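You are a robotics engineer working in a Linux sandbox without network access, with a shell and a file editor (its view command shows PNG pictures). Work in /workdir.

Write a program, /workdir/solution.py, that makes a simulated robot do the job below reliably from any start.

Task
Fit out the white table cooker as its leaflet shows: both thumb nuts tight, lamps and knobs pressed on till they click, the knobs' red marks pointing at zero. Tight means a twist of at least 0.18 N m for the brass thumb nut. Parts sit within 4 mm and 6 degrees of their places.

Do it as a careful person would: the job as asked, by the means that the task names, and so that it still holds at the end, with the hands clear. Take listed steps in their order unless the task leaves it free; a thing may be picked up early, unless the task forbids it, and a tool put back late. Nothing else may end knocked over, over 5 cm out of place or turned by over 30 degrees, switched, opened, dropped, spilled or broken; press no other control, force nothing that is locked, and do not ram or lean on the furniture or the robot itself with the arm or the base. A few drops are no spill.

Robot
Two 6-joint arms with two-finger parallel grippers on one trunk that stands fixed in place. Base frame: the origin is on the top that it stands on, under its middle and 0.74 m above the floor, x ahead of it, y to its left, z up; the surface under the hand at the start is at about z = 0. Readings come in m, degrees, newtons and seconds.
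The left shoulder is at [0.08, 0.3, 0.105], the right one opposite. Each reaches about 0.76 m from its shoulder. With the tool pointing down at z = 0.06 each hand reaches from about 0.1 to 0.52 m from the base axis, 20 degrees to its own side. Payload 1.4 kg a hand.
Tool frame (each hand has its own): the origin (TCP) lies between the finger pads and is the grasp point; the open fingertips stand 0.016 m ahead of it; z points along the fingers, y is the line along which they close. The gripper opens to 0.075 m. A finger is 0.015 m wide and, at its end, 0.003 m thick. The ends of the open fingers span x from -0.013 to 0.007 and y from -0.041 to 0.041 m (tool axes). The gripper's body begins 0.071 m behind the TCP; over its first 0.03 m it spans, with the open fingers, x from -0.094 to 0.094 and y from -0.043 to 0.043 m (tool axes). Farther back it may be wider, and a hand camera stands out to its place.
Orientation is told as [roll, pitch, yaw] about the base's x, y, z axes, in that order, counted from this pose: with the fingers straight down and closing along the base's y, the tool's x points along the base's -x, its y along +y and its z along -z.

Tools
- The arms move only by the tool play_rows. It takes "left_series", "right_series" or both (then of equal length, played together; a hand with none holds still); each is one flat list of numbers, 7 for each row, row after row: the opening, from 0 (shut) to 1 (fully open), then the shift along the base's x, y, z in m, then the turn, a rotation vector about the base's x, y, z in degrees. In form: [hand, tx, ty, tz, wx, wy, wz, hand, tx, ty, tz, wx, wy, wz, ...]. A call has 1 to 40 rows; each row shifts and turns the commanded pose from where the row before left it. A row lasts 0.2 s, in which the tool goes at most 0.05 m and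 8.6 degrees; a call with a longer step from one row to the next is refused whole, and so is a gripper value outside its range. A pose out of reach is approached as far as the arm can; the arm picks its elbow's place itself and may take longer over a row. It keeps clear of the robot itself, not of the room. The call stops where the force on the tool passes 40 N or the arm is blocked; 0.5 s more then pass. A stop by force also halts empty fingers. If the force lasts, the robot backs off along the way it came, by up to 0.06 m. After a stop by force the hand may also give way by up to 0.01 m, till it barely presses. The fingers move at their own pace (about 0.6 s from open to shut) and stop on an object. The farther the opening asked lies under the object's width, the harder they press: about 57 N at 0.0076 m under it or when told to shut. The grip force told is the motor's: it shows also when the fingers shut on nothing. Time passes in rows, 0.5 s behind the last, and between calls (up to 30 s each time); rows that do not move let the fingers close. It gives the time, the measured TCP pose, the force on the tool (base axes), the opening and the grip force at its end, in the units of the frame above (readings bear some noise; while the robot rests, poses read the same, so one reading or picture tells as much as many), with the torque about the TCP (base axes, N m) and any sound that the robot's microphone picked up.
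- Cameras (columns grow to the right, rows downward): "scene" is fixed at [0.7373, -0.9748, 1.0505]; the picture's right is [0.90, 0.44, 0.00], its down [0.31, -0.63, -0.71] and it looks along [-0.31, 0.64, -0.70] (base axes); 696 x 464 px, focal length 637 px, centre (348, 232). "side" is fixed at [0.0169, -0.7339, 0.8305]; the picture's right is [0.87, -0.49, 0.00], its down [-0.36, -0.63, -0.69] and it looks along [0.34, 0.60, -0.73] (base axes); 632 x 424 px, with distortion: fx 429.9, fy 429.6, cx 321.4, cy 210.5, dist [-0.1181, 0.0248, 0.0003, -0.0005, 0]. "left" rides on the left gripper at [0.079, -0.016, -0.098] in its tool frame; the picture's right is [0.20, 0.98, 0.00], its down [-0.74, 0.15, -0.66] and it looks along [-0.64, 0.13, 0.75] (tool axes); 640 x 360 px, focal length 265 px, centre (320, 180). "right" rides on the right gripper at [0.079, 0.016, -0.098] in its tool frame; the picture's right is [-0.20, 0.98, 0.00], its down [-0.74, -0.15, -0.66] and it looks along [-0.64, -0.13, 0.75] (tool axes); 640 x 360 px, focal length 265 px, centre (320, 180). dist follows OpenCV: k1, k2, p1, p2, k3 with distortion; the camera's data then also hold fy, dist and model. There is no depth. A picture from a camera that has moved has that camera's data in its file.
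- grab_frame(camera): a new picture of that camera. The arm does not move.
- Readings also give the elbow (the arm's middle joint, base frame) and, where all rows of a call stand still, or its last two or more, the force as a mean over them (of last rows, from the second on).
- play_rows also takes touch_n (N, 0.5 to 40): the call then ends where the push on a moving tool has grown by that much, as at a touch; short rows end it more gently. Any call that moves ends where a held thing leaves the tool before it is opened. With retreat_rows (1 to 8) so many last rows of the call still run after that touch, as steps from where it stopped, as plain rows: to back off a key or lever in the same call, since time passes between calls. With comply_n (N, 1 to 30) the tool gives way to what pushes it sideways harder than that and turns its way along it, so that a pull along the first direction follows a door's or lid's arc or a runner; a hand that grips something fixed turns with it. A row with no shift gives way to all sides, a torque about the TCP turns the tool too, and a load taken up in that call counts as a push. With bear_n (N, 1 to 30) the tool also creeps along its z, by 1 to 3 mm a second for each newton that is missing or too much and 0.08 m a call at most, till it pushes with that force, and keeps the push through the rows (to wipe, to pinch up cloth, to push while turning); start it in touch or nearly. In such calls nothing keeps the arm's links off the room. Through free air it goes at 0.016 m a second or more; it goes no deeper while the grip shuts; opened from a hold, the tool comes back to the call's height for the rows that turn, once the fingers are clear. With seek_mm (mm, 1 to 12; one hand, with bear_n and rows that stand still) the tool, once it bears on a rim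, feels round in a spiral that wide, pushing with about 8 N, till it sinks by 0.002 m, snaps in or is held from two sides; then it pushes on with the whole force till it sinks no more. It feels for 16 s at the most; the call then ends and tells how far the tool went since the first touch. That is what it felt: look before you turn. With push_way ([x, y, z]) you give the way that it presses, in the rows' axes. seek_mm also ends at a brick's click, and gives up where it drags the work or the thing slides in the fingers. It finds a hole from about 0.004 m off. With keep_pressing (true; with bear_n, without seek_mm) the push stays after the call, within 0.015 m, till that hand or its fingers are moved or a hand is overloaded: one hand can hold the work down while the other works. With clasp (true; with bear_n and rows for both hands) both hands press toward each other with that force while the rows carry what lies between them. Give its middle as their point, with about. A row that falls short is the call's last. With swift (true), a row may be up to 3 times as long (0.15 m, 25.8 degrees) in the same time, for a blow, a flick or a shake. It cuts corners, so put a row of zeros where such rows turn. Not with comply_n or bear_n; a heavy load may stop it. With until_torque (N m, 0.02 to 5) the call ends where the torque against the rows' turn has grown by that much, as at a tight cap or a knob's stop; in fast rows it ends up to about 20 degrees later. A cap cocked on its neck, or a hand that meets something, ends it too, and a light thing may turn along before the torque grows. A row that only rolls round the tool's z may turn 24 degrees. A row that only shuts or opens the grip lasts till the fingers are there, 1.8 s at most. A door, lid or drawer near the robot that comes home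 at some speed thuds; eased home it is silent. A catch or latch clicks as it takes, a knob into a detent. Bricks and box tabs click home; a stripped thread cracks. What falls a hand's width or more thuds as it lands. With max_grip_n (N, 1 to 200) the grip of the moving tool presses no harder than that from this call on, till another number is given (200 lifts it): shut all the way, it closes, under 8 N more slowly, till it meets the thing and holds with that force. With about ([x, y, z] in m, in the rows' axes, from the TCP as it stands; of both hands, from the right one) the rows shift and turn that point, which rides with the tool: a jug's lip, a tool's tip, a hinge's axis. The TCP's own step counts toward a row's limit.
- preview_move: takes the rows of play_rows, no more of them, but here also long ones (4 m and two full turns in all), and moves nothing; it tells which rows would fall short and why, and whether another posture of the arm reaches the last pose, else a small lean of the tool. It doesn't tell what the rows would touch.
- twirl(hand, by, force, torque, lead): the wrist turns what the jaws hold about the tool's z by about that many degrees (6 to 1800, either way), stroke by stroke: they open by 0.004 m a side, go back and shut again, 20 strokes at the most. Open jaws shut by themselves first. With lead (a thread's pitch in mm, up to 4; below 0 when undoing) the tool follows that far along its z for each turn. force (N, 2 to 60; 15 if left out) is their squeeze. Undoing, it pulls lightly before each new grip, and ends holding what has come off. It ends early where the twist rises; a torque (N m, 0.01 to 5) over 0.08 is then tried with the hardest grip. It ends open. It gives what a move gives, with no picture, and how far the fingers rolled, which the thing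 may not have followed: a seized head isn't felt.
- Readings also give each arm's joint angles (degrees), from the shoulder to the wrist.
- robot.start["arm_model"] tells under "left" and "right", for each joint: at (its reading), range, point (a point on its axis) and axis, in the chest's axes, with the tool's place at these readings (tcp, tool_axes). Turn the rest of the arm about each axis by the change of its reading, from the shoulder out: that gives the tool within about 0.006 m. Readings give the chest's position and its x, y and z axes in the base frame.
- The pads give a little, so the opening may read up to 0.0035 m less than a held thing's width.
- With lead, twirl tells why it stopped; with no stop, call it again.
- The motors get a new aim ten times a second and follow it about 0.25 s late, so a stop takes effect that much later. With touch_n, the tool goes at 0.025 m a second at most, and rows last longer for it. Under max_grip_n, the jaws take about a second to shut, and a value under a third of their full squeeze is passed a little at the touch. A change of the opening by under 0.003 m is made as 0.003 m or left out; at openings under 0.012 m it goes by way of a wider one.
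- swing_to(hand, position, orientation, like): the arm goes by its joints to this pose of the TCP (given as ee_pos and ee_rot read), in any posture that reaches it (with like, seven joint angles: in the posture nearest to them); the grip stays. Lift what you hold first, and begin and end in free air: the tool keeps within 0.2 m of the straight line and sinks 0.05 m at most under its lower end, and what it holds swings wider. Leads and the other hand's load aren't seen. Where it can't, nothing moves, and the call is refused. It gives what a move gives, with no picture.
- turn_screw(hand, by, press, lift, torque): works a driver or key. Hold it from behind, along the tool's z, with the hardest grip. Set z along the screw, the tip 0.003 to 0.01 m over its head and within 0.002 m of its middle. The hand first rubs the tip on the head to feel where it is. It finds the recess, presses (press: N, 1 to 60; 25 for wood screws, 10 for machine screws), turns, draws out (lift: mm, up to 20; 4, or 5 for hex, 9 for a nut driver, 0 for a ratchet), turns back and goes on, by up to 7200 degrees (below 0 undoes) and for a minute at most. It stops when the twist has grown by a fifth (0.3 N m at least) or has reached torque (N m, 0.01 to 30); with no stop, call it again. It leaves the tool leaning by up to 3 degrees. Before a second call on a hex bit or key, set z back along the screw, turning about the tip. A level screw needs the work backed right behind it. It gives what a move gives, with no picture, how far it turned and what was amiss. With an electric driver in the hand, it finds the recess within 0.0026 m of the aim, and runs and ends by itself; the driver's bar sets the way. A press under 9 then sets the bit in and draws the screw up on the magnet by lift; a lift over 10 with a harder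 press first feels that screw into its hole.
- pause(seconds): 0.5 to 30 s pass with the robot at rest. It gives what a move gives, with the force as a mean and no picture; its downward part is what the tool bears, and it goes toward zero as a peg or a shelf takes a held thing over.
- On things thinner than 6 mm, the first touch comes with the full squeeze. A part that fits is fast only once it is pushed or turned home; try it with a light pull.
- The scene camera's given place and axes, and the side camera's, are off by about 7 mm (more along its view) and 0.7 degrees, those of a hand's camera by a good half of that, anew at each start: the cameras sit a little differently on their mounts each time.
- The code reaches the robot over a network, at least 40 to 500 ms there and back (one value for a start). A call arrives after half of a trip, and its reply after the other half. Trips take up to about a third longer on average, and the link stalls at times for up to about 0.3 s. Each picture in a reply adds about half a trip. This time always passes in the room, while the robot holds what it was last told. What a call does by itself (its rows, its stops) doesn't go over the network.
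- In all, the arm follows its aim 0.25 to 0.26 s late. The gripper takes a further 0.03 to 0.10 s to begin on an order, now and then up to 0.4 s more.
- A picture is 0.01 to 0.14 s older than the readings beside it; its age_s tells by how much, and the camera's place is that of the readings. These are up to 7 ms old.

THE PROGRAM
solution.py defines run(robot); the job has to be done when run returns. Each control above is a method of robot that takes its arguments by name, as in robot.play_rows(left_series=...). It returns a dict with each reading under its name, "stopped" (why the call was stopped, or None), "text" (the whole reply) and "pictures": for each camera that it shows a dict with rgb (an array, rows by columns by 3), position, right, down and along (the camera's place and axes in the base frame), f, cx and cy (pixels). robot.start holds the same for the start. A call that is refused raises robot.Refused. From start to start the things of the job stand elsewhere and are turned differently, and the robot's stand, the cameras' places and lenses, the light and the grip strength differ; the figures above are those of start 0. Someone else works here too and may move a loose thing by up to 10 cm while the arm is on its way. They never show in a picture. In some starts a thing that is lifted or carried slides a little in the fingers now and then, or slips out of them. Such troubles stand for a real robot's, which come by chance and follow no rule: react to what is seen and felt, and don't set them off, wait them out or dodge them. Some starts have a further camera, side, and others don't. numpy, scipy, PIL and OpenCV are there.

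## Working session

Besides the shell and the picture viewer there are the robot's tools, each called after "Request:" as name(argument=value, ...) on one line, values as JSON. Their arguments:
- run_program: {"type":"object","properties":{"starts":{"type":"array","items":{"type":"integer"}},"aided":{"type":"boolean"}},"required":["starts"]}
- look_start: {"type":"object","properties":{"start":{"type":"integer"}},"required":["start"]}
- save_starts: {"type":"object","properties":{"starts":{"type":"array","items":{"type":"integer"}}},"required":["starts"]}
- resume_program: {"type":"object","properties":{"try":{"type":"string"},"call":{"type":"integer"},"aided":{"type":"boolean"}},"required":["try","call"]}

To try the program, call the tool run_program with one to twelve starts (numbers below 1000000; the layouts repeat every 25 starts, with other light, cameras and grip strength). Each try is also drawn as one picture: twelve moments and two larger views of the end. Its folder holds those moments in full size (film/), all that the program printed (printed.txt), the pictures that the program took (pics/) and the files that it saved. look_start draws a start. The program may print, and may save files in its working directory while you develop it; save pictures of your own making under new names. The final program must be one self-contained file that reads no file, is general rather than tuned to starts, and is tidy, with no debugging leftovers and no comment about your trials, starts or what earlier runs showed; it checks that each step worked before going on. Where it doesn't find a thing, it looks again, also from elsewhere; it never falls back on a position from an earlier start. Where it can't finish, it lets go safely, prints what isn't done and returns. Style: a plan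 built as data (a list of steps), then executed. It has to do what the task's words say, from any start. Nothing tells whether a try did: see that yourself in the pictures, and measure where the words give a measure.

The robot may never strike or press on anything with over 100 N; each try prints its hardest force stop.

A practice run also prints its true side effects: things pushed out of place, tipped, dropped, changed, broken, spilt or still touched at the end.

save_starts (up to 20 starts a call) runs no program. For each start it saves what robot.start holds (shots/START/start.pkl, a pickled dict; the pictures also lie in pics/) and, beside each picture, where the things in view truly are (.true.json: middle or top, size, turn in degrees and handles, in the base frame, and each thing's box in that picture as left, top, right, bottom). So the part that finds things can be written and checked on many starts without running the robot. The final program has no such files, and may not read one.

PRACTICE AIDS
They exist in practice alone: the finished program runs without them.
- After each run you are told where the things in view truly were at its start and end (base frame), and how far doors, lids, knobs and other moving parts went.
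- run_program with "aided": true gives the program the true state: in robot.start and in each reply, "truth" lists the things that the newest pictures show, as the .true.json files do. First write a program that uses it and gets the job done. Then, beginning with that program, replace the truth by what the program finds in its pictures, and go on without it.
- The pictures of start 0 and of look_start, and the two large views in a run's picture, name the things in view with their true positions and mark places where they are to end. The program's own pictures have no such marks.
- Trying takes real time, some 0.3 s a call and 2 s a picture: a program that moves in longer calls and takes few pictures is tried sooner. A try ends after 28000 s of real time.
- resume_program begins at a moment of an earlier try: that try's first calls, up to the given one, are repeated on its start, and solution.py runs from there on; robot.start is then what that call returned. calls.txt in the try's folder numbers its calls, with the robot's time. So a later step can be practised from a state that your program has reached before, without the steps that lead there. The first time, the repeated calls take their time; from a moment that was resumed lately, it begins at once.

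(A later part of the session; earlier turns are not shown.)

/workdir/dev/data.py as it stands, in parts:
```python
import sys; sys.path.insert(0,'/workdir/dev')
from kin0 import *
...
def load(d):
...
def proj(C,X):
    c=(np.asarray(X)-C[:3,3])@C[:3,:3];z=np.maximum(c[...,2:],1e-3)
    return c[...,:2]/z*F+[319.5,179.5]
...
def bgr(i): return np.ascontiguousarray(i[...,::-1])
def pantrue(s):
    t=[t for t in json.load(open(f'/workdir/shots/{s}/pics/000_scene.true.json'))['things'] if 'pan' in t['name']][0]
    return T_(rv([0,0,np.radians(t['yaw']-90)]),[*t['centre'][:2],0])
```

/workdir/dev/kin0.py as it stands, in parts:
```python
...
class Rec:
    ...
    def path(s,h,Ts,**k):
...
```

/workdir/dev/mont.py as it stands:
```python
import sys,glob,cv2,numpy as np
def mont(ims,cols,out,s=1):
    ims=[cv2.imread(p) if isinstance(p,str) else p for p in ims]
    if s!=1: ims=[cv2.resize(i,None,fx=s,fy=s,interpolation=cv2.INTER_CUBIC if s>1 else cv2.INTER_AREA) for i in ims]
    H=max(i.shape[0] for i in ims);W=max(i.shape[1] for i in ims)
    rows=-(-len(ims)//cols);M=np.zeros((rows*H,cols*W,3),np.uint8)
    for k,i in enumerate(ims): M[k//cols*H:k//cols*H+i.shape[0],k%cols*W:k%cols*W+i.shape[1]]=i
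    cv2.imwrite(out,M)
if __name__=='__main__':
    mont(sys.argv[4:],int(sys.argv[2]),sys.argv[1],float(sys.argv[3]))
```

View /workdir/v/a.png

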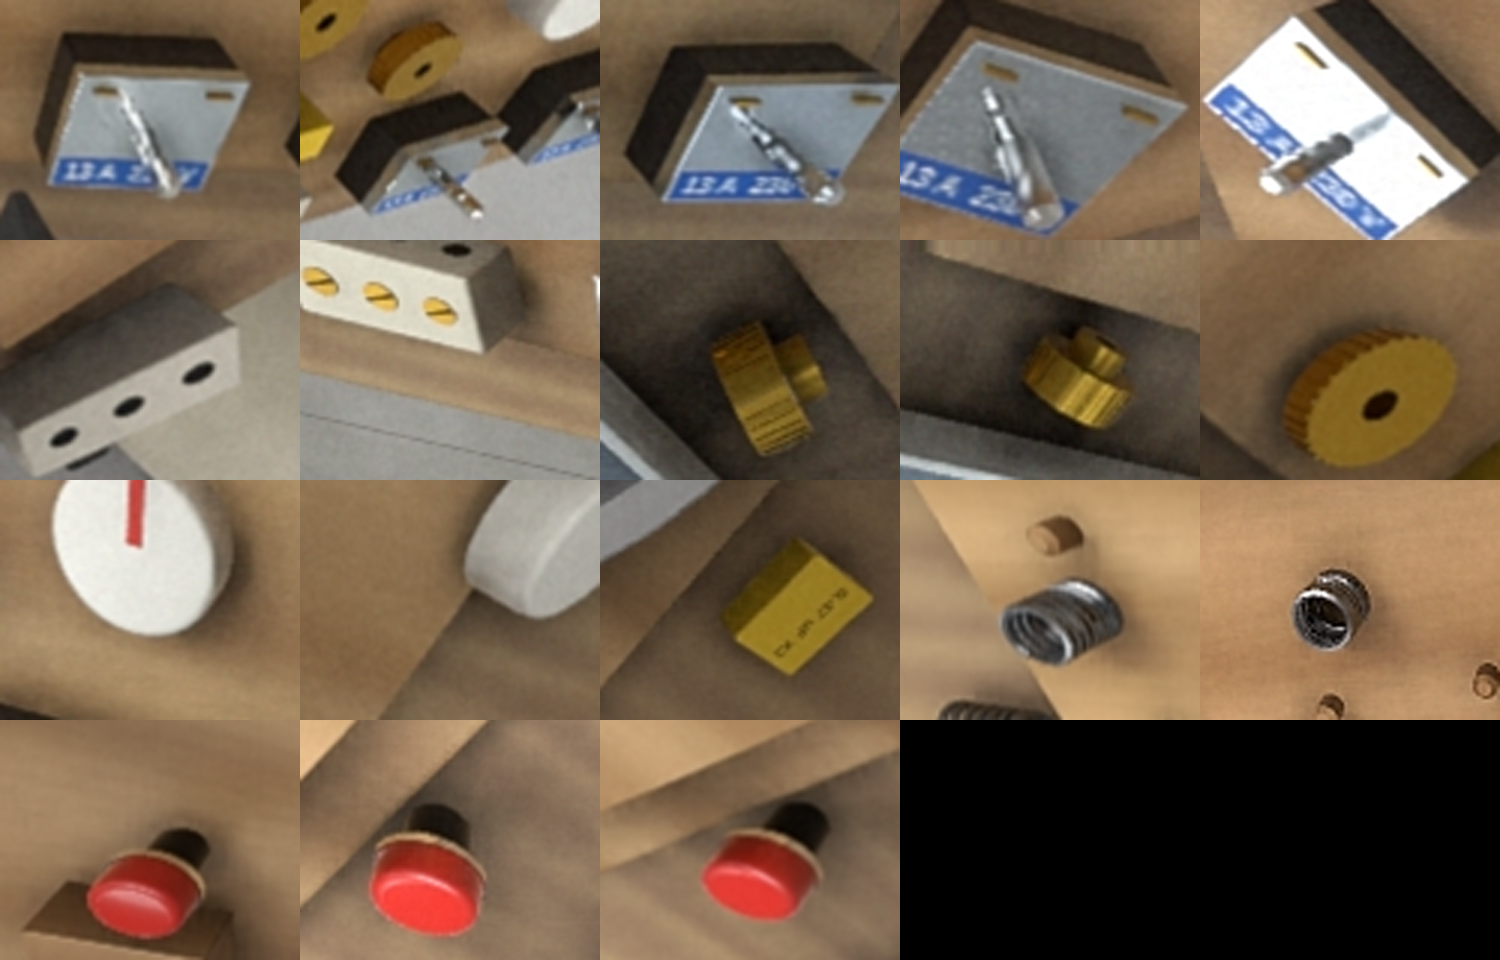

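```bash
cd /workdir; mkdir -p src; cat > src/a_base.py <<'E'
import itertools
import math

import cv2
import numpy as np
from scipy import ndimage
from scipy.spatial.transform import Rotation

cv2.setNumThreads(1)

MM = 0.001
DEG = math.pi / 180
EX, EY, EZ = np.eye(3)
HANDS = ("left", "right")


# ------------------------------------------------------------------------------------------------
# Frames
# ------------------------------------------------------------------------------------------------

def rot(w):
    """Rotation matrix of a rotation vector."""
    return cv2.Rodrigues(np.asarray(w, float))[0]


def rotvec(R):
    return Rotation.from_matrix(R[:3, :3]).as_rotvec()


def frame(R=None, p=(0, 0, 0)):
    T = np.eye(4)
    if R is not None:
        T[:3, :3] = R
    T[:3, 3] = p
    return T


def shift(x=0.0, y=0.0, z=0.0):
    return frame(None, (x, y, z))


def turn(axis, angle):
    return frame(rot(np.asarray(axis, float) * angle))


def inv(T):
    return frame(T[:3, :3].T, -T[:3, :3].T @ T[:3, 3])


def apply(T, X):
    return np.asarray(X) @ T[:3, :3].T + T[:3, 3]


def unit(v):
    v = np.asarray(v, float)
    return v / np.maximum(np.linalg.norm(v, axis=-1, keepdims=True), 1e-12)


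def norm(v):
    return float(np.linalg.norm(v))


def wrap(angle, period=2 * math.pi):
    return (angle + period / 2) % period - period / 2


def moved(T, step):
    """T shifted by step[:3] and turned about its own origin by step[3:], both in outer axes."""
    return frame(rot(step[3:]) @ T[:3, :3], T[:3, 3] + step[:3])


def gap(A, B):
    """The step that takes frame B to frame A."""
    return np.r_[A[:3, 3] - B[:3, 3], rotvec(A[:3, :3] @ B[:3, :3].T)]


def yaw_of(T):
    return math.atan2(T[1, 0] - T[0, 1], T[0, 0] + T[1, 1])


def angle_between(a, b):
    return math.atan2(norm(np.cross(a, b)), float(np.dot(a, b)))


def swing(a, b):
    """The shortest rotation that takes direction a to direction b."""
    axis = np.cross(a, b)
    if norm(axis) < 1e-9:
        axis = np.cross(a, EX if abs(a[0]) < 0.9 else EY)
    return rot(unit(axis) * angle_between(a, b))


def stiffness(shift_sd, turn_sd):
    """Information matrix of a pose that is known within these deviations."""
    sd = np.r_[np.broadcast_to(shift_sd, 3), np.broadcast_to(turn_sd, 3)]
    return np.diag(sd ** -2.0)
E
cat > src/c_shape.py <<'E'


# ------------------------------------------------------------------------------------------------
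# Shapes: unions of painted convex solids
# ------------------------------------------------------------------------------------------------

class Solid:
    """A convex solid between two rings of corners, with a paint for its sides and its top."""

    def __init__(self, low, high, paint, top=None, smooth=False, step=1.5 * MM):
        self.low, self.high = np.array(low, float), np.array(high, float)
        self.paint, self.top, self.smooth, self.step = paint, top or paint, smooth, step

    def at(self, T):
        return Solid(apply(T, self.low), apply(T, self.high), self.paint, self.top, self.smooth, self.step)


def box(x, y, z, paint, **options):
    """A box from its ranges in millimetres."""
    ring = [(x[0], y[0]), (x[1], y[0]), (x[1], y[1]), (x[0], y[1])]
    low, high = (np.array([(a, b, c) for a, b in ring]) * MM for c in z)
    return Solid(low, high, paint, **options)


def drum(radius, z, paint, centre=(0, 0), taper=0.0, sides=16, **options):
    """An upright cylinder, cone or (with few sides) prism; millimetres."""
    a = np.arange(sides) * 2 * math.pi / sides
    smooth = sides > 8
    grow = 2 / (1 + math.cos(math.pi / sides)) if smooth else 1
    low, high = (np.c_[centre[0] + r * grow * np.cos(a), centre[1] + r * grow * np.sin(a), np.full(sides, c)] * MM
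                 for r, c in zip((radius, radius - taper), z))
    return Solid(low, high, paint, smooth=smooth, **options)


class Shape:
    """Solids with what is needed to cast rays at them and to draw their edges."""

    def __init__(self, solids):
        self.solids = list(solids)
        width = max(len(s.low) for s in self.solids) + 2
        count = len(self.solids)
        self.normal, self.offset = np.zeros((count, width, 3)), np.ones((count, width))
        self.paint = np.zeros((count, width), int)
        self.centre, self.radius = np.zeros((count, 3)), np.zeros(count)
        edges = []
        for i, s in enumerate(self.solids):
            n = len(s.low)
            corners = np.vstack([s.low, s.high])
            centre = self.centre[i] = corners.mean(0)
            self.radius[i] = np.linalg.norm(corners - centre, axis=1).max()
            low2, high2 = np.roll(s.low, -1, 0), np.roll(s.high, -1, 0)
            normals = unit(np.vstack([np.cross(high2 - s.low, s.high - low2),
                                      np.cross(s.low, low2).sum(0), np.cross(s.high, high2).sum(0)]))
            spots = np.vstack([(s.low + low2 + s.high + high2) / 4, s.low.mean(0), s.high.mean(0)])
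            normals *= np.sign(np.sum(normals * (spots - centre), 1))[:, None]
            self.normal[i, :n + 2], self.offset[i, :n + 2] = normals, np.sum(normals * spots, 1)
            self.paint[i, :n + 1], self.paint[i, n + 1] = PAINT[s.paint], PAINT[s.top]
            side = np.arange(n)
            begin, end = np.vstack([s.low, s.high, s.low]), np.vstack([low2, high2, s.high])
            one, two = np.r_[side, side, side], np.r_[side * 0 + n, side * 0 + n + 1, np.roll(side, 1)]
            length = np.linalg.norm(end - begin, axis=1)
            pieces = np.maximum(np.round(length / s.step), length > 0.6 * MM).astype(int)
            k = np.repeat(np.arange(3 * n), pieces)
            along = (np.arange(len(k)) - np.repeat(np.cumsum(pieces) - pieces, pieces) + 0.5) / pieces[k]
            edges.append(np.c_[begin[k] + along[:, None] * (end - begin)[k], unit(end - begin)[k],
                               normals[one[k]], normals[two[k]], s.smooth & (k >= 2 * n), np.full(len(k), i)])
        edges = np.vstack(edges)
        self.points, self.tangents = edges[:, 0:3], edges[:, 3:6]
        self.face_a, self.face_b = edges[:, 6:9], edges[:, 9:12]
        self.smooth, self.owner = edges[:, 12] > 0, edges[:, 13].astype(int)
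        self.corners = np.vstack([np.vstack([s.low, s.high]) for s in self.solids])

    def cast(self, eye, rays):
        """Distance, paint and normal of what each unit ray hits first; infinity and -1 for a miss."""
        to = self.centre - eye
        reach = rays @ to.T
        ray, solid = np.nonzero((np.sum(to * to, 1) - reach ** 2 < self.radius ** 2) & (reach > -self.radius))
        rate = np.einsum("pkc,pc->pk", self.normal[solid], rays[ray])
        room = (self.offset - self.normal @ eye)[solid]
        t = room / np.where(np.abs(rate) < 1e-12, 1e-12, rate)
        enter = np.where(rate <= -1e-12, t, -np.inf)
        face = enter.argmax(1)
        near = enter[np.arange(len(face)), face]
        hit = np.flatnonzero((near < np.where(rate > -1e-12, t, np.inf).min(1, initial=np.inf)) & (near > 0))
        hit = hit[np.argsort(-near[hit])]
        depth, paint, normal = np.full(len(rays), np.inf), np.full(len(rays), -1), np.zeros((len(rays), 3))
        depth[ray[hit]] = near[hit]
        paint[ray[hit]] = self.paint[solid[hit], face[hit]]
        normal[ray[hit]] = self.normal[solid[hit], face[hit]]
        return depth, paint, normal

    def outline(self, eye, keep=None):
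        """Edge samples that show from the eye: indices, cross directions, paints behind and ahead."""
        sight = self.points - eye
        a, b = np.sum(sight * self.face_a, 1) < 0, np.sum(sight * self.face_b, 1) < 0
        shown = (a != b) | (a & b & ~self.smooth)
        k = np.flatnonzero(shown if keep is None else shown & keep)
        distance = np.linalg.norm(sight[k], axis=1)
        rays = sight[k] / distance[:, None]
        cross = np.cross(rays, self.tangents[k])
        steep = np.linalg.norm(cross, axis=1) > 0.25
        cross = unit(cross)
        cross *= np.where(np.sum(cross * (self.face_a[k] + self.face_b[k]), 1) < 0, -1, 1)[:, None]
        d1, p1, n1 = self.cast(eye, unit(rays - 0.0015 * cross))
        d2, p2, n2 = self.cast(eye, unit(rays + 0.0015 * cross))
        d1, d2 = np.minimum(d1, 9), np.minimum(d2, 9)
        own = np.abs(np.minimum(d1, d2) - distance) < 2 * MM
        real = (p1 != p2) | (np.sum(n1 * n2, 1) < 0.8) | (np.abs(d1 - d2) > 3 * MM)
        good = own & real & steep & (p1 >= 0)
        return k[good], cross[good], p1[good], p2[good]
E
cat > dev/pan0.py <<'E'
# first pan model, parameterised for bundle adjustment
import sys; sys.path.insert(0,'/workdir/dev')
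from data import *
exec(open('/workdir/src/a_base.py').read())
LUM={'rim':215,'wall':125,'floor':125,'black':28,'steel':100,'shine':150,'zinc':90,'finger':45}
PAINT={k:i for i,k in enumerate(LUM)};LV=np.array(list(LUM.values()),float)
exec(open('/workdir/src/c_shape.py').read())
P0=dict(hx=143,hy=203,wt=3,wh=26,fz=3,bt=2.5,bh=9,rx=112,ry=100,rl=23,rw=19,rg=10,cx=76,cl=15,cw=9.5,cg=10,tx=-118,tl=23,tw=13,tg=10,
 ex=-12,ey=100,pr=55,pd=4,ph=15,sx=112,sy=168,sr=7,sh=37,ix=-117,iy=24,ir=3,ih=33,tr=85,tww=6,th=28)
def pan(p):
    g=type('g',(),p);S=[]
    for s in(1,-1):
        S.append(box(sorted([s*g.hx,s*(g.hx-g.wt)]),(-g.hy,g.hy),(0,g.wh),'wall',top='rim',step=5*MM))
        S.append(box((-g.hx,g.hx),sorted([s*g.hy,s*(g.hy-g.wt)]),(0,g.wh),'wall',top='rim',step=5*MM))
    S.append(box((-g.hx+1,g.hx-1),(-g.hy+1,g.hy-1),(0,g.fz),'floor',step=1))
    for x,y,l,w,gp in[(g.rx,g.ry,g.rl,g.rw,g.rg),(g.rx,-g.ry,g.rl,g.rw,g.rg),(g.cx,0,g.cl,g.cw,g.cg),(g.tx,0,g.tl,g.tw,g.tg)]:
        for s in(1,-1):
            S.append(box((x-w-g.bt,x+w+g.bt),sorted([y+s*l,y+s*(l+g.bt)]),(g.fz,g.bh),'black',step=2.1*MM))
            for r in(1,-1): S.append(box(sorted([x+r*w,x+r*(w+g.bt)]),sorted([y+s*gp,y+s*(l+g.bt)]),(g.fz,g.bh),'black',step=2.1*MM))
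    for s in(1,-1):
        for a in(0,120,240): S.append(drum(g.pd,(g.fz,g.ph),'steel',(g.ex+g.pr*np.cos(a*DEG),s*g.ey+g.pr*np.sin(a*DEG)),top='shine'))
        S.append(drum(g.sr,(g.fz,g.sh),'steel',(g.sx,s*g.sy),sides=6,top='shine'))
        for r in(1,-1): S.append(drum(g.ir,(g.fz,g.ih),'steel',(g.ix,s*g.ey+r*g.iy),top='shine'))
        for a in(45,135,225,315): S.append(box((g.tr,g.tr+1.5),(-g.tww,g.tww),(g.fz,g.th),'zinc').at(shift(g.ex*MM,s*g.ey*MM)@turn(EZ,a*DEG)))
    return Shape(S)
def fmask(v):
    g=cv2.GaussianBlur(v['im'].max(2),(0,0),1)
    return v['fm']
def prep(V):
    for h in('left','right'):
        W=[v for v in V if v['h']==h]
        mx=np.percentile([v['im'].mean(2) for v in W],80,axis=0)
        lab,n=ndimage.label(mx<88);m=lab==lab[355,320]
        m=cv2.dilate(ndimage.binary_fill_holes(m).astype(np.uint8),np.ones((11,11),np.uint8))>0
        for v in W: v['fm']=m;v['g']=cv2.GaussianBlur(v['im'].astype(np.float32).mean(2),(0,0),.7)
def samp(g,uv): return cv2.remap(g,uv[...,0].astype(np.float32),uv[...,1].astype(np.float32),cv2.INTER_LINEAR,borderMode=cv2.BORDER_REPLICATE)
def edges(sh,v,C,R,strong=True):
    k,cr,p1,p2=sh.outline(C[:3,3]);X=sh.points[k]
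    uv=proj(C,X);n=unit(proj(C,X+cr*1e-4)-uv);t=unit(proj(C,X+sh.tangents[k]*1e-4)-uv);n2=np.c_[-t[:,1],t[:,0]];n=n2*np.sign((n2*n).sum(1))[:,None]
    dl=np.where(p2<0,115,LV[p2])-LV[p1]
    ok=(uv[:,0]>4)&(uv[:,0]<635)&(uv[:,1]>4)&(uv[:,1]<355)&((X-C[:3,3])@C[:3,2]>.03)&(np.abs(dl)>(60 if strong else 20))
    ok[ok]=~v['fm'][uv[ok,1].astype(int),uv[ok,0].astype(int)]
    k,X,uv,n,t,dl=k[ok],X[ok],uv[ok],n[ok],t[ok],dl[ok]
    if len(k)<5: return None
    s=np.arange(-R-1,R+1.01,.5)
    pr=sum(samp(v['g'],uv[:,None]+s[None,:,None]*n[:,None]+o*t[:,None]) for o in(-1,0,1))/3
    g=(pr[:,2:]-pr[:,:-2])*np.sign(dl)[:,None];s=s[1:-1]
    pk=(g[:,1:-1]>=g[:,:-2])&(g[:,1:-1]>g[:,2:]);sc=np.where(pk,g[:,1:-1],0)*np.exp(-.5*(s[1:-1]/R)**2)
    j=sc.argmax(1)+1;i=np.arange(len(j));a,b,c=g[i,j-1],g[i,j],g[i,j+1]
    off=s[j]+.25*(a-c)/np.minimum(a-2*b+c,-1e-6);w=np.clip(sc.max(1)/np.where(np.abs(dl)>60,15,10),0,1)**2*(sc.max(1)>2.5)
    return k,uv+off[:,None].clip(-R,R)*n,n,w
def locate(sh,v,C,Rs=(16,12,8,5,3,2,2),strong=True):
    C0=C
    for R in Rs:
        e=edges(sh,v,C,R,strong)
        if e is None: return None
        k,tg,n,w=e;X=sh.points[k]
        for it in range(4):
            r=((proj(C,X)-tg)*n).sum(1)
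            Jm=np.array([((proj(moved(C,d*1e-5),X)-tg)*n).sum(1)-r for d in np.eye(6)]).T/1e-5
            W=w/(1+(r/(R/4))**2)**2/max(1,R/2)**2
            I=stiffness(.01,.04);H=Jm.T@(Jm*W[:,None])
            C=moved(C,-np.linalg.solve(H+I,Jm.T@(W*r)+I@gap(C,C0)))
    return C,e,r,H
def draw(sh,v,C,s=2):
    im=cv2.resize(bgr(v['im']),None,fx=s,fy=s,interpolation=cv2.INTER_CUBIC)
    k=sh.outline(C[:3,3])[0];X=sh.points[k];X=X[(X-C[:3,3])@C[:3,2]>.03]
    for u in (proj(C,X)+.5)*s-.5:
        if 0<=u[0]<im.shape[1]-1 and 0<=u[1]<im.shape[0]-1: im[int(u[1]+.5),int(u[0]+.5)]=(0,255,0)
    return im
if __name__=='__main__':
    sh=pan(P0);VV=[]
    for s in(0,1,3,5,8,11):
        st,kin,V=load(f'runs/006_start{s}');P=pantrue(s);prep(V)
        for h in('right','left'):
            for i,v in enumerate([v for v in V if v['h']==h]):
                if i<7: continue
                C=inv(P)@v['C'];o=locate(sh,v,C);v['Cp']=o[0];v['s']=s;v['P']=P
                d=gap(o[0],C);v['fit']=np.mean((np.abs(o[2])<1)*(o[1][3]>.3))
                if i<10:print(s,h,i,(d[:3]/MM).round(1),(d[3:]/DEG).round(1),len(o[2]),v['fit'].round(2))
                VV.append(v)
    pickle.dump(VV,open('/tmp/VV.pkl','wb'))
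    mont([draw(sh,v,v['Cp'])[:400] for v in VV[0:14:4]],1,'v/a.png')
E
time python3 dev/pan0.py
```

```text
0 right 7 [ 4.2  0.2 -7.6] [-1.3 -0.1  0.8] 723 0.49
0 right 8 [ 3.7 -2.2 -4.6] [-0.5  0.8  0.9] 496 0.7
0 right 9 [ 0.6 -0.  -3.1] [-1.   0.7  1.3] 375 0.73
0 left 7 [12.4  6.7 -4.5] [-0.1  0.4 -3. ] 445 0.54
0 left 8 [10.3  9.4 -2.2] [-1.3  0.3 -2.6] 698 0.53
0 left 9 [ 8.6  9.3 -2.4] [-1.3  0.2 -2.7] 523 0.5
1 right 7 [-3.9  0.3 -2.5] [-0.5 -2.9  0.5] 602 0.56
1 right 8 [2.9 5.8 2. ] [-1.4 -1.7  0.9] 360 0.48
1 right 9 [1.2 2.3 0.9] [-1.8 -2.7  0.7] 798 0.54
1 left 7 [ 1.  -0.8 -7.3] [-1.1  0.9 -0.4] 577 0.57
1 left 8 [  9.7  -6.8 -11.7] [-0.2  1.4  1.8] 409 0.71
1 left 9 [  7.9  -0.4 -10.6] [-0.7  1.1 -1.4] 260 0.68
3 right 7 [ 0.7 -0.6 -0.2] [-0.2 -0.1 -0.3] 341 0.0
3 right 8 [0.1 0.  0.2] [ 0.  -0.1 -0. ] 101 0.0
3 right 9 [ 0.4 -0.6 -0.1] [-0.1 -0.1 -0.2] 114 0.03
3 left 7 [ 0.4  0.5 -2.1] [-1.   1.1  3.1] 537 0.45
3 left 8 [-11.6  -0.7  -9.7] [-1.7 -1.1  3.7] 561 0.57
3 left 9 [ -3.   -2.  -13.8] [-2.9 -3.1  3.3] 365 0.66
5 right 7 [ -6.2 -11.8  -1.2] [-1.8 -0.8 -1.4] 576 0.58
5 right 8 [-9.5  4.1 -4.3] [-0.6 -0.7 -0.7] 551 0.59
5 right 9 [-10.7  -5.9   0.7] [-2.  -0.7 -0.7] 764 0.65
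5 left 7 [-7.4  8.1 -4.8] [ 1.  -1.4  1.6] 733 0.67
5 left 8 [3.  2.6 1.1] [ 1.2 -0.8  1.1] 476 0.58
5 left 9 [ 0.9 -9.4  3.2] [ 3.5 -1.8 -1.5] 370 0.17
8 right 7 [-3.9 -8.1 -2.7] [ 0.  -0.1 -1.1] 347 0.61
8 right 8 [-4.1 -8.  -2.3] [-0.   0.4 -0.8] 408 0.64
8 right 9 [ 3.3 -1.4 -2.2] [ 0.6  0.4 -0.9] 532 0.54
8 left 7 [-2.7  8.6 -2.8] [ 0.5  0.5 -0.7] 441 0.54
8 left 8 [ 14.8   0.9 -10.8] [ 1.   2.1 -0.9] 421 0.62
8 left 9 [ 3.7 -3.7  4.9] [ 0.9  1.3 -1.6] 430 0.3
11 right 7 [-0.6 -6.5 -1.6] [ 1.4 -0.7  2.8] 319 0.65
11 right 8 [ 5.3 -8.6 -2.1] [-0.5  1.   3.1] 852 0.5
11 right 9 [  5.2 -11.3  -4.9] [-1.3 -0.1  3.3] 380 0.57
11 left 7 [ 3.5 -1.6 -0.6] [2.  1.7 0. ] 447 0.6
11 left 8 [-9.5 -1.1 -8. ] [-0.5  0.3  0.8] 561 0.59
11 left 9 [ 1.6  3.8 -4.5] [-2.   0.1  0.5] 459 0.55
real	0m24.346s
user	0m21.298s
sys	0m2.986s
```

View /workdir/v/a.png

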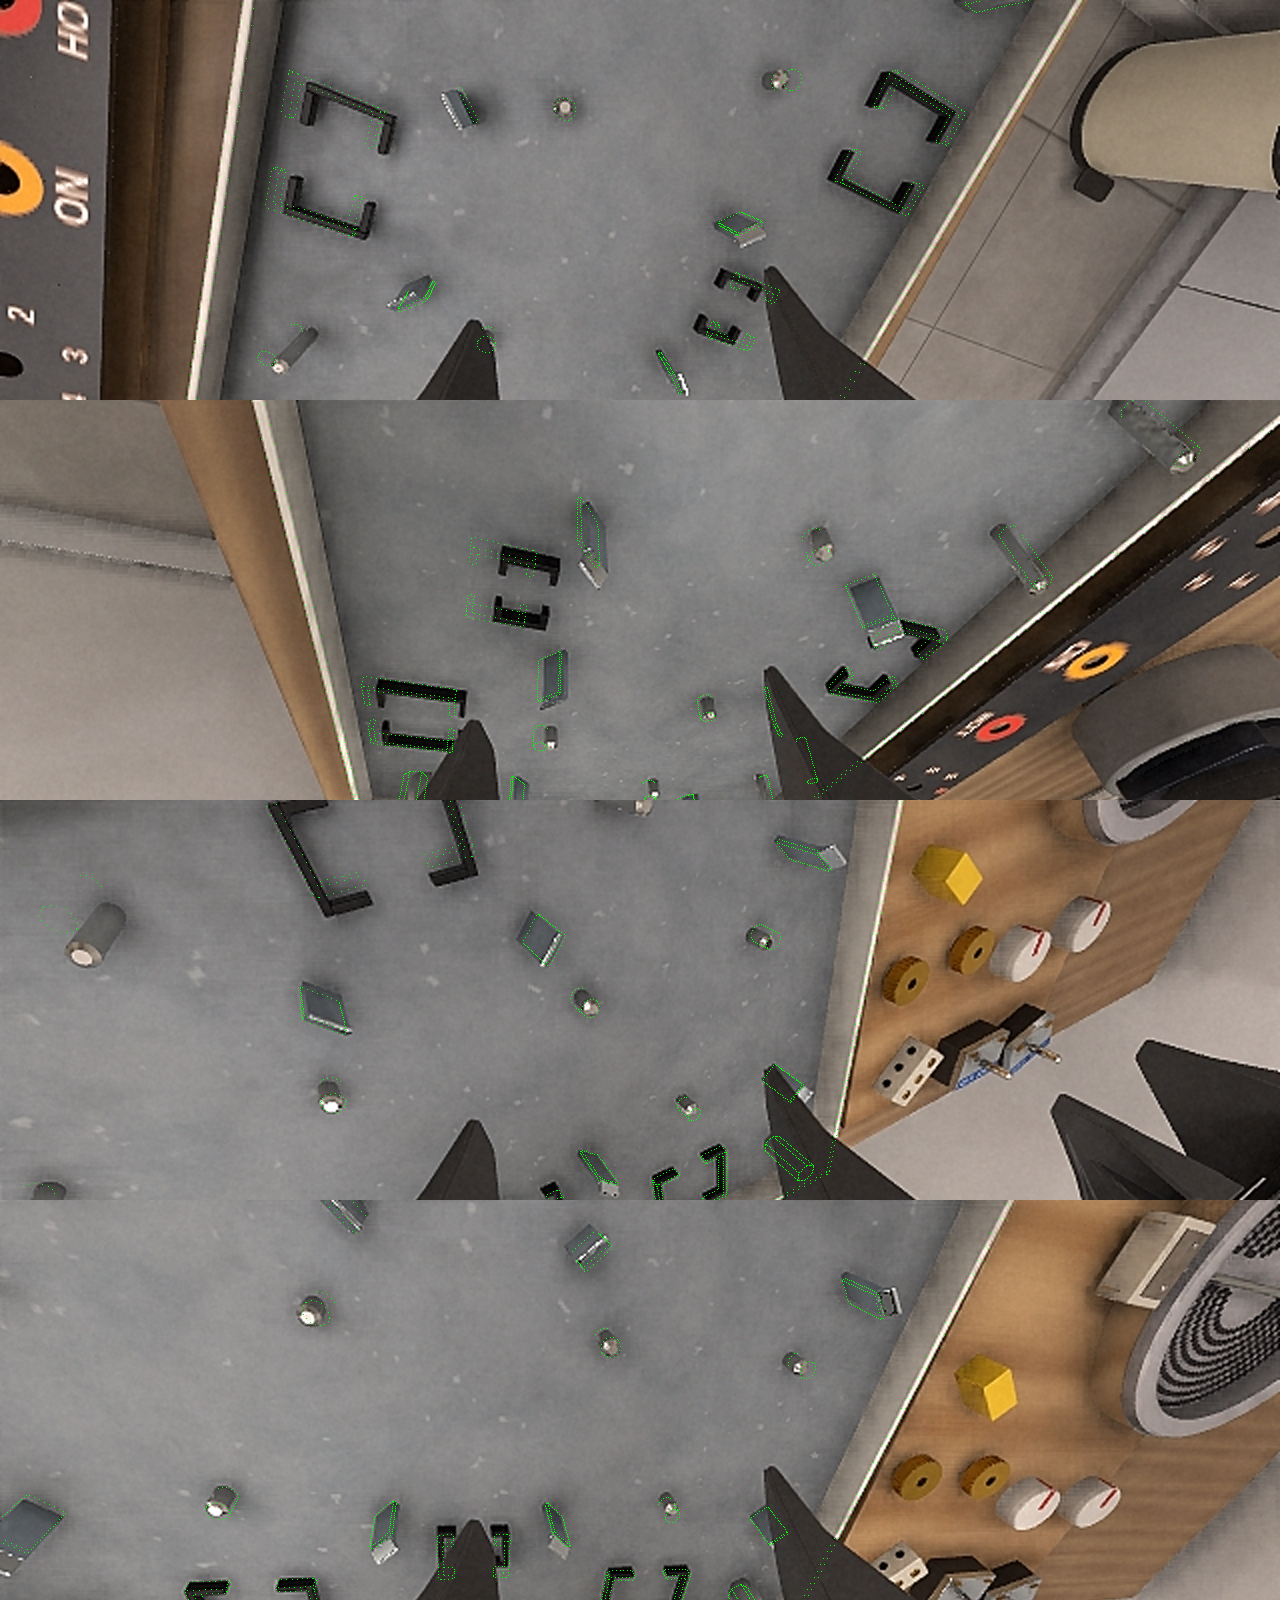

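```bash
cd /workdir; cat > dev/ba.py <<'E'
from pan0 import *
VV=[v for v in pickle.load(open('/tmp/VV.pkl','rb')) if v['fit']>.4]
P=dict(P0);P.update(cx=69,rx=110,tx=-116,ix=-114,iy=23,pd=3.6)
def ba(P,free,R,strong,VV,loc):
    sh=pan(P);dX={}
    for f in free:
        Q=dict(P);Q[f]+=1e-3;s2=pan(Q)
        if len(s2.points)!=len(sh.points): Q[f]-=2e-3;s2=pan(Q);dX[f]=(sh.points-s2.points)/1e-3
        else: dX[f]=(s2.points-sh.points)/1e-3
    dX=np.stack([dX[f] for f in free],-1);A=np.eye(len(free))*2.;b=np.zeros(len(free));fits=[]
    for v in VV:
        o=locate(sh,v,v['Cp'],loc,True);C=v['Cp']=o[0]
        k,tg,n,w=edges(sh,v,C,R,strong);X=sh.points[k];r=((proj(C,X)-tg)*n).sum(1)
        Jc=np.array([((proj(moved(C,d*1e-5),X)-tg)*n).sum(1)-r for d in np.eye(6)]).T/1e-5
        JX=np.array([((proj(C,X+d*1e-5)-tg)*n).sum(1)-r for d in np.eye(3)]).T/1e-5
        Jp=np.einsum('nc,ncf->nf',JX,dX[k]);W=w/(1+(r/(R/3))**2)**2
        Hc=Jc.T@(Jc*W[:,None])+stiffness(.01,.04);Hx=Jp.T@(Jc*W[:,None])
        A+=Jp.T@(Jp*W[:,None])-Hx@np.linalg.solve(Hc,Hx.T);b+=Jp.T@(W*r)-Hx@np.linalg.solve(Hc,Jc.T@(W*r))
        v['fit']=np.mean((np.abs(o[2])<.7)*(o[1][3]>.3));fits.append(v['fit'])
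    d=-np.linalg.solve(A,b)
    for f,x in zip(free,d): P[f]+=x*1.3
    print(np.mean(fits).round(3),{f:round(float(P[f]),2) for f in free})
if __name__=='__main__':
    f1='wt wh bt bh rx ry rl rw rg cx cl cw cg tx tl tw tg'.split()
    for R in(5,4,3,3,2,2,2): ba(P,f1,R,True,VV[::2],(R,))
    ba(P,f1+['hx'],2,True,VV,(5,3,2))
    f2='fz ex ey pr pd ph sx sy sr sh ix iy ir ih tr tww th'.split()
    for R in(4,3,3,2,2): ba(P,f1+f2,R,False,VV[::2],(2,))
    pickle.dump((P,VV),open('/tmp/ba.pkl','wb'))
    sh=pan(P);mont([draw(sh,v,v['Cp'])[:400] for v in VV[0:14:4]],1,'v/a.png')
E
cd dev; time python3 -c "
import os;os.chdir('/workdir');import sys;sys.path.insert(0,'dev');__name__='__main__';exec(open('dev/ba.py').read())"
```

```text
0.576 {'wt': 3.07, 'wh': 24.34, 'bt': 2.75, 'bh': 8.76, 'rx': 106.29, 'ry': 98.02, 'rl': 21.8, 'rw': 17.79, 'rg': 10.52, 'cx': 66.29, 'cl': 13.75, 'cw': 8.22, 'cg': 8.39, 'tx': -113.97, 'tl': 21.94, 'tw': 12.56, 'tg': 10.27}
0.8 {'wt': 3.06, 'wh': 23.98, 'bt': 2.69, 'bh': 8.78, 'rx': 106.09, 'ry': 97.98, 'rl': 21.92, 'rw': 17.89, 'rg': 10.4, 'cx': 66.13, 'cl': 13.9, 'cw': 8.4, 'cg': 8.36, 'tx': -111.81, 'tl': 21.97, 'tw': 12.03, 'tg': 10.32}
0.916 {'wt': 3.05, 'wh': 23.95, 'bt': 2.71, 'bh': 8.83, 'rx': 106.07, 'ry': 97.97, 'rl': 21.89, 'rw': 17.87, 'rg': 10.41, 'cx': 66.09, 'cl': 13.87, 'cw': 8.37, 'cg': 8.36, 'tx': -111.89, 'tl': 21.94, 'tw': 11.93, 'tg': 10.29}
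0.923 {'wt': 3.04, 'wh': 23.94, 'bt': 2.71, 'bh': 8.82, 'rx': 106.06, 'ry': 97.97, 'rl': 21.89, 'rw': 17.87, 'rg': 10.41, 'cx': 66.08, 'cl': 13.87, 'cw': 8.37, 'cg': 8.36, 'tx': -111.91, 'tl': 21.94, 'tw': 11.92, 'tg': 10.3}
0.919 {'wt': 3.01, 'wh': 23.92, 'bt': 2.7, 'bh': 8.85, 'rx': 106.06, 'ry': 97.97, 'rl': 21.9, 'rw': 17.88, 'rg': 10.42, 'cx': 66.08, 'cl': 13.87, 'cw': 8.37, 'cg': 8.36, 'tx': -111.92, 'tl': 21.94, 'tw': 11.93, 'tg': 10.3}
0.917 {'wt': 3.01, 'wh': 23.91, 'bt': 2.69, 'bh': 8.85, 'rx': 106.05, 'ry': 97.97, 'rl': 21.9, 'rw': 17.88, 'rg': 10.42, 'cx': 66.07, 'cl': 13.87, 'cw': 8.38, 'cg': 8.37, 'tx': -111.92, 'tl': 21.94, 'tw': 11.93, 'tg': 10.3}
0.917 {'wt': 3.0, 'wh': 23.9, 'bt': 2.69, 'bh': 8.86, 'rx': 106.05, 'ry': 97.97, 'rl': 21.9, 'rw': 17.88, 'rg': 10.42, 'cx': 66.07, 'cl': 13.87, 'cw': 8.38, 'cg': 8.37, 'tx': -111.92, 'tl': 21.94, 'tw': 11.93, 'tg': 10.3}
0.932 {'wt': 3.04, 'wh': 23.92, 'bt': 2.7, 'bh': 8.88, 'rx': 106.04, 'ry': 97.96, 'rl': 21.9, 'rw': 17.88, 'rg': 10.41, 'cx': 66.06, 'cl': 13.88, 'cw': 8.37, 'cg': 8.35, 'tx': -111.93, 'tl': 21.93, 'tw': 11.93, 'tg': 10.29, 'hx': 143.03}
0.931 {'wt': 3.05, 'wh': 23.91, 'bt': 2.63, 'bh': 8.76, 'rx': 106.11, 'ry': 98.03, 'rl': 21.96, 'rw': 17.95, 'rg': 10.4, 'cx': 66.09, 'cl': 13.94, 'cw': 8.42, 'cg': 8.36, 'tx': -111.97, 'tl': 21.99, 'tw': 11.97, 'tg': 10.29, 'fz': 2.72, 'ex': -12.9, 'ey': 99.25, 'pr': 54.02, 'pd': 3.18, 'ph': 13.87, 'sx': 111.63, 'sy': 167.85, 'sr': 6.87, 'sh': 37.19, 'ix': -112.71, 'iy': 23.05, 'ir': 2.55, 'ih': 34.57, 'tr': 84.83, 'tww': 5.91, 'th': 27.78}
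0.928 {'wt': 3.03, 'wh': 23.76, 'bt': 2.62, 'bh': 8.64, 'rx': 106.13, 'ry': 98.03, 'rl': 21.96, 'rw': 17.94, 'rg': 10.4, 'cx': 66.11, 'cl': 13.94, 'cw': 8.42, 'cg': 8.37, 'tx': -111.97, 'tl': 21.99, 'tw': 11.97, 'tg': 10.29, 'fz': 2.58, 'ex': -13.47, 'ey': 98.63, 'pr': 53.25, 'pd': 3.09, 'ph': 13.52, 'sx': 111.28, 'sy': 167.66, 'sr': 6.8, 'sh': 37.29, 'ix': -111.73, 'iy': 23.15, 'ir': 2.33, 'ih': 35.51, 'tr': 84.6, 'tww': 5.98, 'th': 27.51}
0.926 {'wt': 3.04, 'wh': 23.66, 'bt': 2.6, 'bh': 8.53, 'rx': 106.15, 'ry': 98.02, 'rl': 21.97, 'rw': 17.96, 'rg': 10.4, 'cx': 66.15, 'cl': 13.96, 'cw': 8.43, 'cg': 8.36, 'tx': -111.95, 'tl': 22.01, 'tw': 12.0, 'tg': 10.29, 'fz': 2.41, 'ex': -13.79, 'ey': 98.24, 'pr': 52.76, 'pd': 3.05, 'ph': 13.29, 'sx': 110.9, 'sy': 167.44, 'sr': 6.72, 'sh': 37.43, 'ix': -111.04, 'iy': 23.34, 'ir': 2.39, 'ih': 36.1, 'tr': 84.43, 'tww': 6.1, 'th': 27.39}
0.925 {'wt': 3.01, 'wh': 23.61, 'bt': 2.6, 'bh': 8.51, 'rx': 106.15, 'ry': 98.01, 'rl': 21.96, 'rw': 17.95, 'rg': 10.4, 'cx': 66.15, 'cl': 13.95, 'cw': 8.42, 'cg': 8.36, 'tx': -111.94, 'tl': 22.0, 'tw': 12.0, 'tg': 10.29, 'fz': 2.4, 'ex': -13.91, 'ey': 98.11, 'pr': 52.5, 'pd': 3.16, 'ph': 13.1, 'sx': 110.64, 'sy': 167.32, 'sr': 6.71, 'sh': 37.56, 'ix': -110.85, 'iy': 23.38, 'ir': 2.55, 'ih': 36.21, 'tr': 84.33, 'tww': 6.1, 'th': 27.36}
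0.926 {'wt': 3.01, 'wh': 23.59, 'bt': 2.61, 'bh': 8.5, 'rx': 106.15, 'ry': 98.01, 'rl': 21.96, 'rw': 17.95, 'rg': 10.4, 'cx': 66.15, 'cl': 13.94, 'cw': 8.42, 'cg': 8.37, 'tx': -111.94, 'tl': 22.0, 'tw': 12.0, 'tg': 10.29, 'fz': 2.39, 'ex': -13.96, 'ey': 98.04, 'pr': 52.27, 'pd': 3.28, 'ph': 12.97, 'sx': 110.42, 'sy': 167.2, 'sr': 6.72, 'sh': 37.7, 'ix': -110.67, 'iy': 23.42, 'ir': 2.71, 'ih': 36.27, 'tr': 84.28, 'tww': 6.08, 'th': 27.31}
real	0m33.870s
user	0m43.100s
sys	0m0.755s
```

View /workdir/v/a.png

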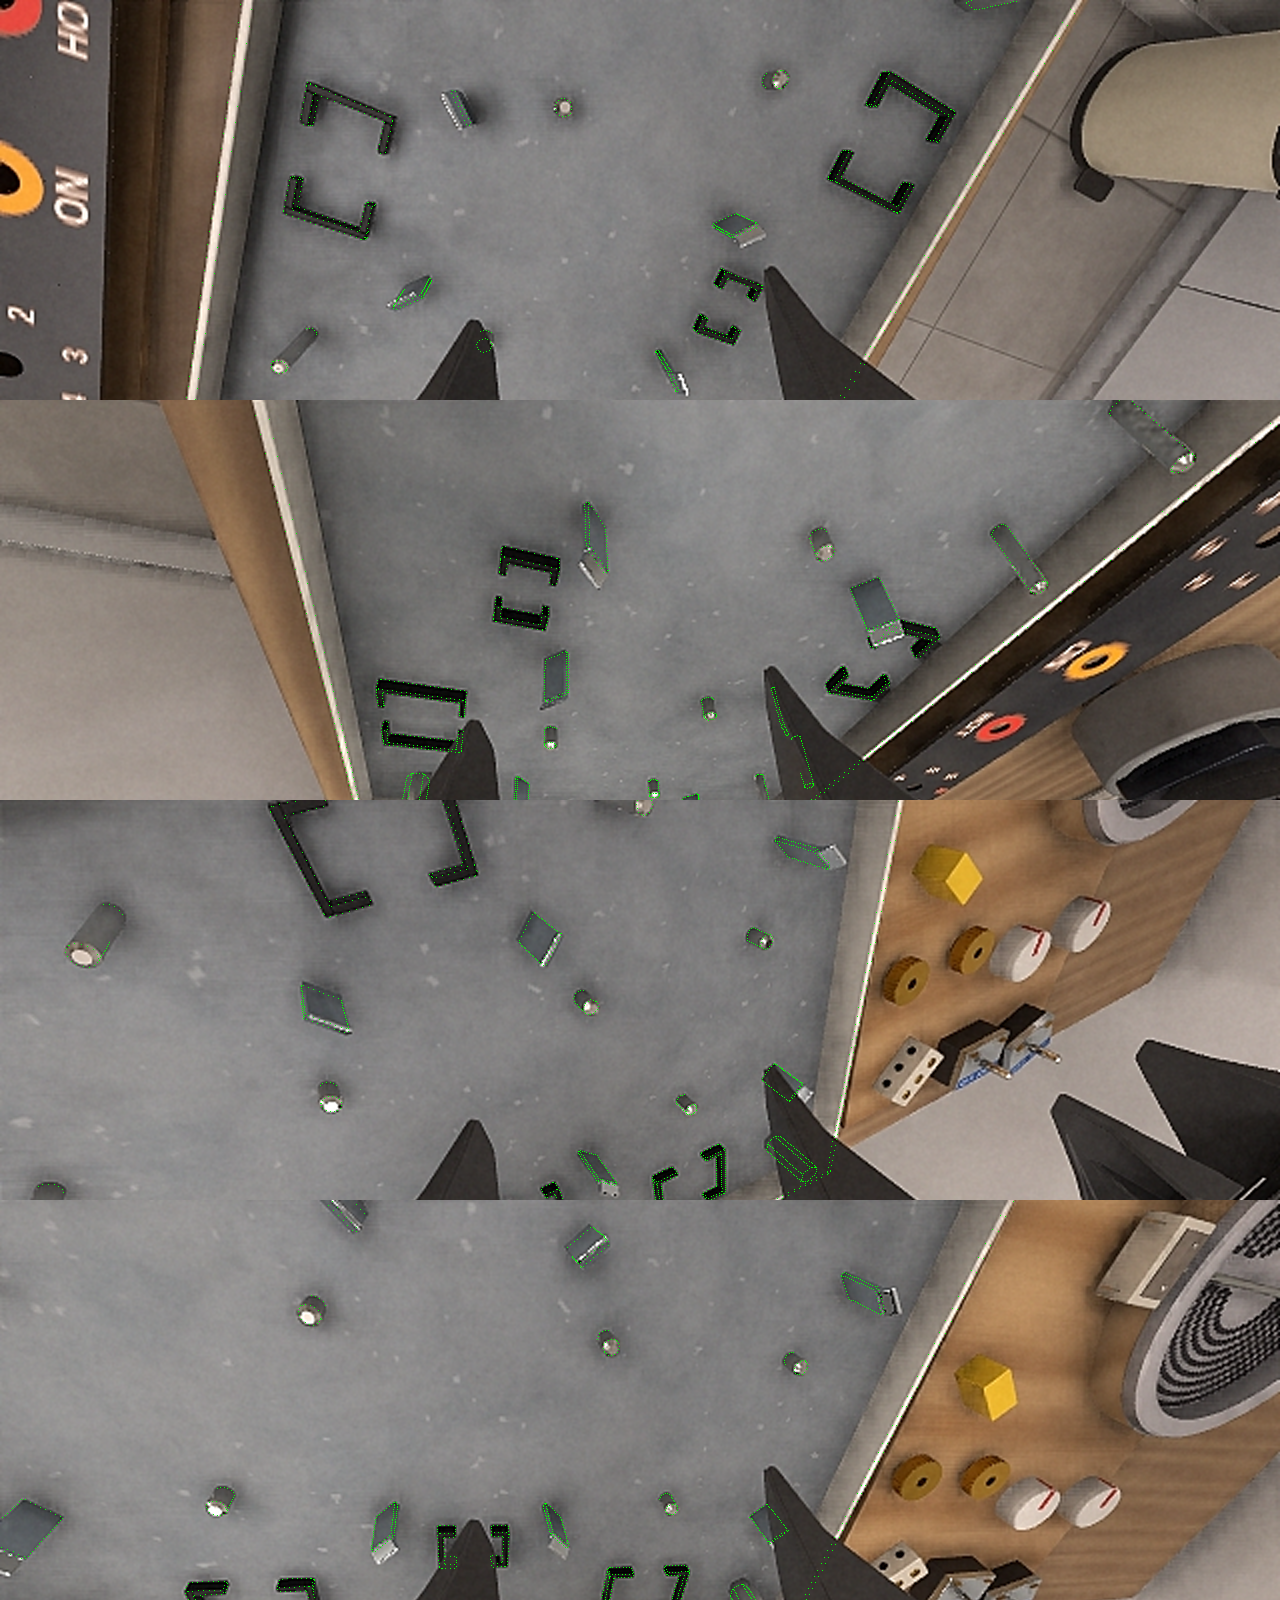

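```bash
cd /workdir; export OMP_NUM_THREADS=1; cat > dev/ba2.py <<'E'
from ba import *
P,VV=pickle.load(open('/tmp/ba.pkl','rb'))
P.update(wt=3,wh=24,bt=2.6,bh=9,rx=106,ry=98,rl=22,rw=18,rg=10.4,cx=66,cl=14,cw=8.5,cg=8.4,tx=-112,tl=22,tw=12,tg=10.3,hx=143,fz=3,ex=-14,ey=98,pr=52,pd=3.5,sx=108)
f2='pr pd ph sx sy sr sh ix iy ir ih tr tww th'.split()
for R in(4,4,3,3,3,2,2): ba(P,f2,R,False,VV,(2,))
sh=pan(P)
for v in VV:
    o=locate(sh,v,v['Cp'],(3,2,2));v['Cp']=o[0];v['H']=o[3]
pickle.dump((P,VV),open('/tmp/ba2.pkl','wb'))
E
PYTHONPATH=dev python3 dev/ba2.py | tail -3
cat > dev/kfit.py <<'E'
from pan0 import *
from scipy.optimize import least_squares
P,VV=pickle.load(open('/tmp/ba2.pkl','rb'))
st=pickle.load(open('shots/0/start.pkl','rb'));kin={h:Kin(st,h) for h in HANDS}
def mount(h):
    sg=1 if h=='right' else -1
    R=np.array([[-.2030*sg,-.7388,-.6426],[.9792,-.1531*sg,-.1333*sg],[0,-.6562,.7546]]);u,_,v=np.linalg.svd(R)
    return frame(u@v,[.0786,.0164*sg,-.098])
VV=[v for v in VV if v['fit']>.8]
for v in VV:
    K=kin[v['h']];v['qq'],_=K.ik(v['C']@inv(mount(v['h'])),v['q'],False)
    v['cov']=np.linalg.inv(v['H']/.3**2)
if __name__=='__main__':
  for s in(0,1,8,11):
    for h in HANDS:
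        W=[v for v in VV if v['s']==s and v['h']==h];K=kin[h]
        def res(x,raw=False):
            out=[]
            for v in W:
                C=inv(v['P']@shift(x[12],x[13])@turn(EZ,x[14]))@K.fk(v['qq']+x[:6])@moved(mount(h),x[6:12])
                d=gap(v['Cp'],C);out.append(d if raw else np.linalg.solve(np.linalg.cholesky(v['cov']+np.diag([.001]*3+[.004]*3)**2),d))
            return np.array(out) if raw else np.r_[np.ravel(out),x/np.r_[[.04]*6,[.003]*3,[.006]*3,.0003,.0003,.005]]
        x=least_squares(res,np.zeros(15),x_scale=.01).x
        r=res(x,True);print(s,h,len(W),'off',(x[:6]/DEG).round(1),'mount',(x[6:9]/MM).round(1),(x[9:12]/DEG).round(1),'rms',(r.std(0)[:3]/MM).round(1),(r.std(0)[3:]/DEG).round(2))
        if s==0:
          for v in W:
            T=v['P']@shift(x[12],x[13])@turn(EZ,x[14])@v['Cp']@inv(moved(mount(h),x[6:12]));q,_=K.ik(T,v['qq'],False)
            print('   ',(v['qq']/DEG).round(),((q-v['qq']-x[:6])/DEG).round(2),np.sign(v['q']-v['qprev']),(np.sqrt(np.diag(v['cov']))[3:]/DEG).round(2))
E
PYTHONPATH=dev python3 dev/kfit.py
```

```text
Traceback (most recent call last):
  File "/workdir/dev/ba2.py", line 1, in <module>
    from ba import *
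  File "/workdir/dev/ba.py", line 1, in <module>
    from pan0 import *
  File "/workdir/dev/pan0.py", line 3, in <module>
    from data import *
  File "/workdir/dev/data.py", line 2, in <module>
    from kin0 import *
  File "/workdir/dev/kin0.py", line 1, in <module>
    import numpy as np, pickle, cv2
ModuleNotFoundError: No module named 'cv2'
Traceback (most recent call last):
  File "/workdir/dev/kfit.py", line 1, in <module>
    from pan0 import *
  File "/workdir/dev/pan0.py", line 3, in <module>
    from data import *
  File "/workdir/dev/data.py", line 2, in <module>
    from kin0 import *
  File "/workdir/dev/kin0.py", line 1, in <module>
    import numpy as np, pickle, cv2
ModuleNotFoundError: No module named 'cv2'
```

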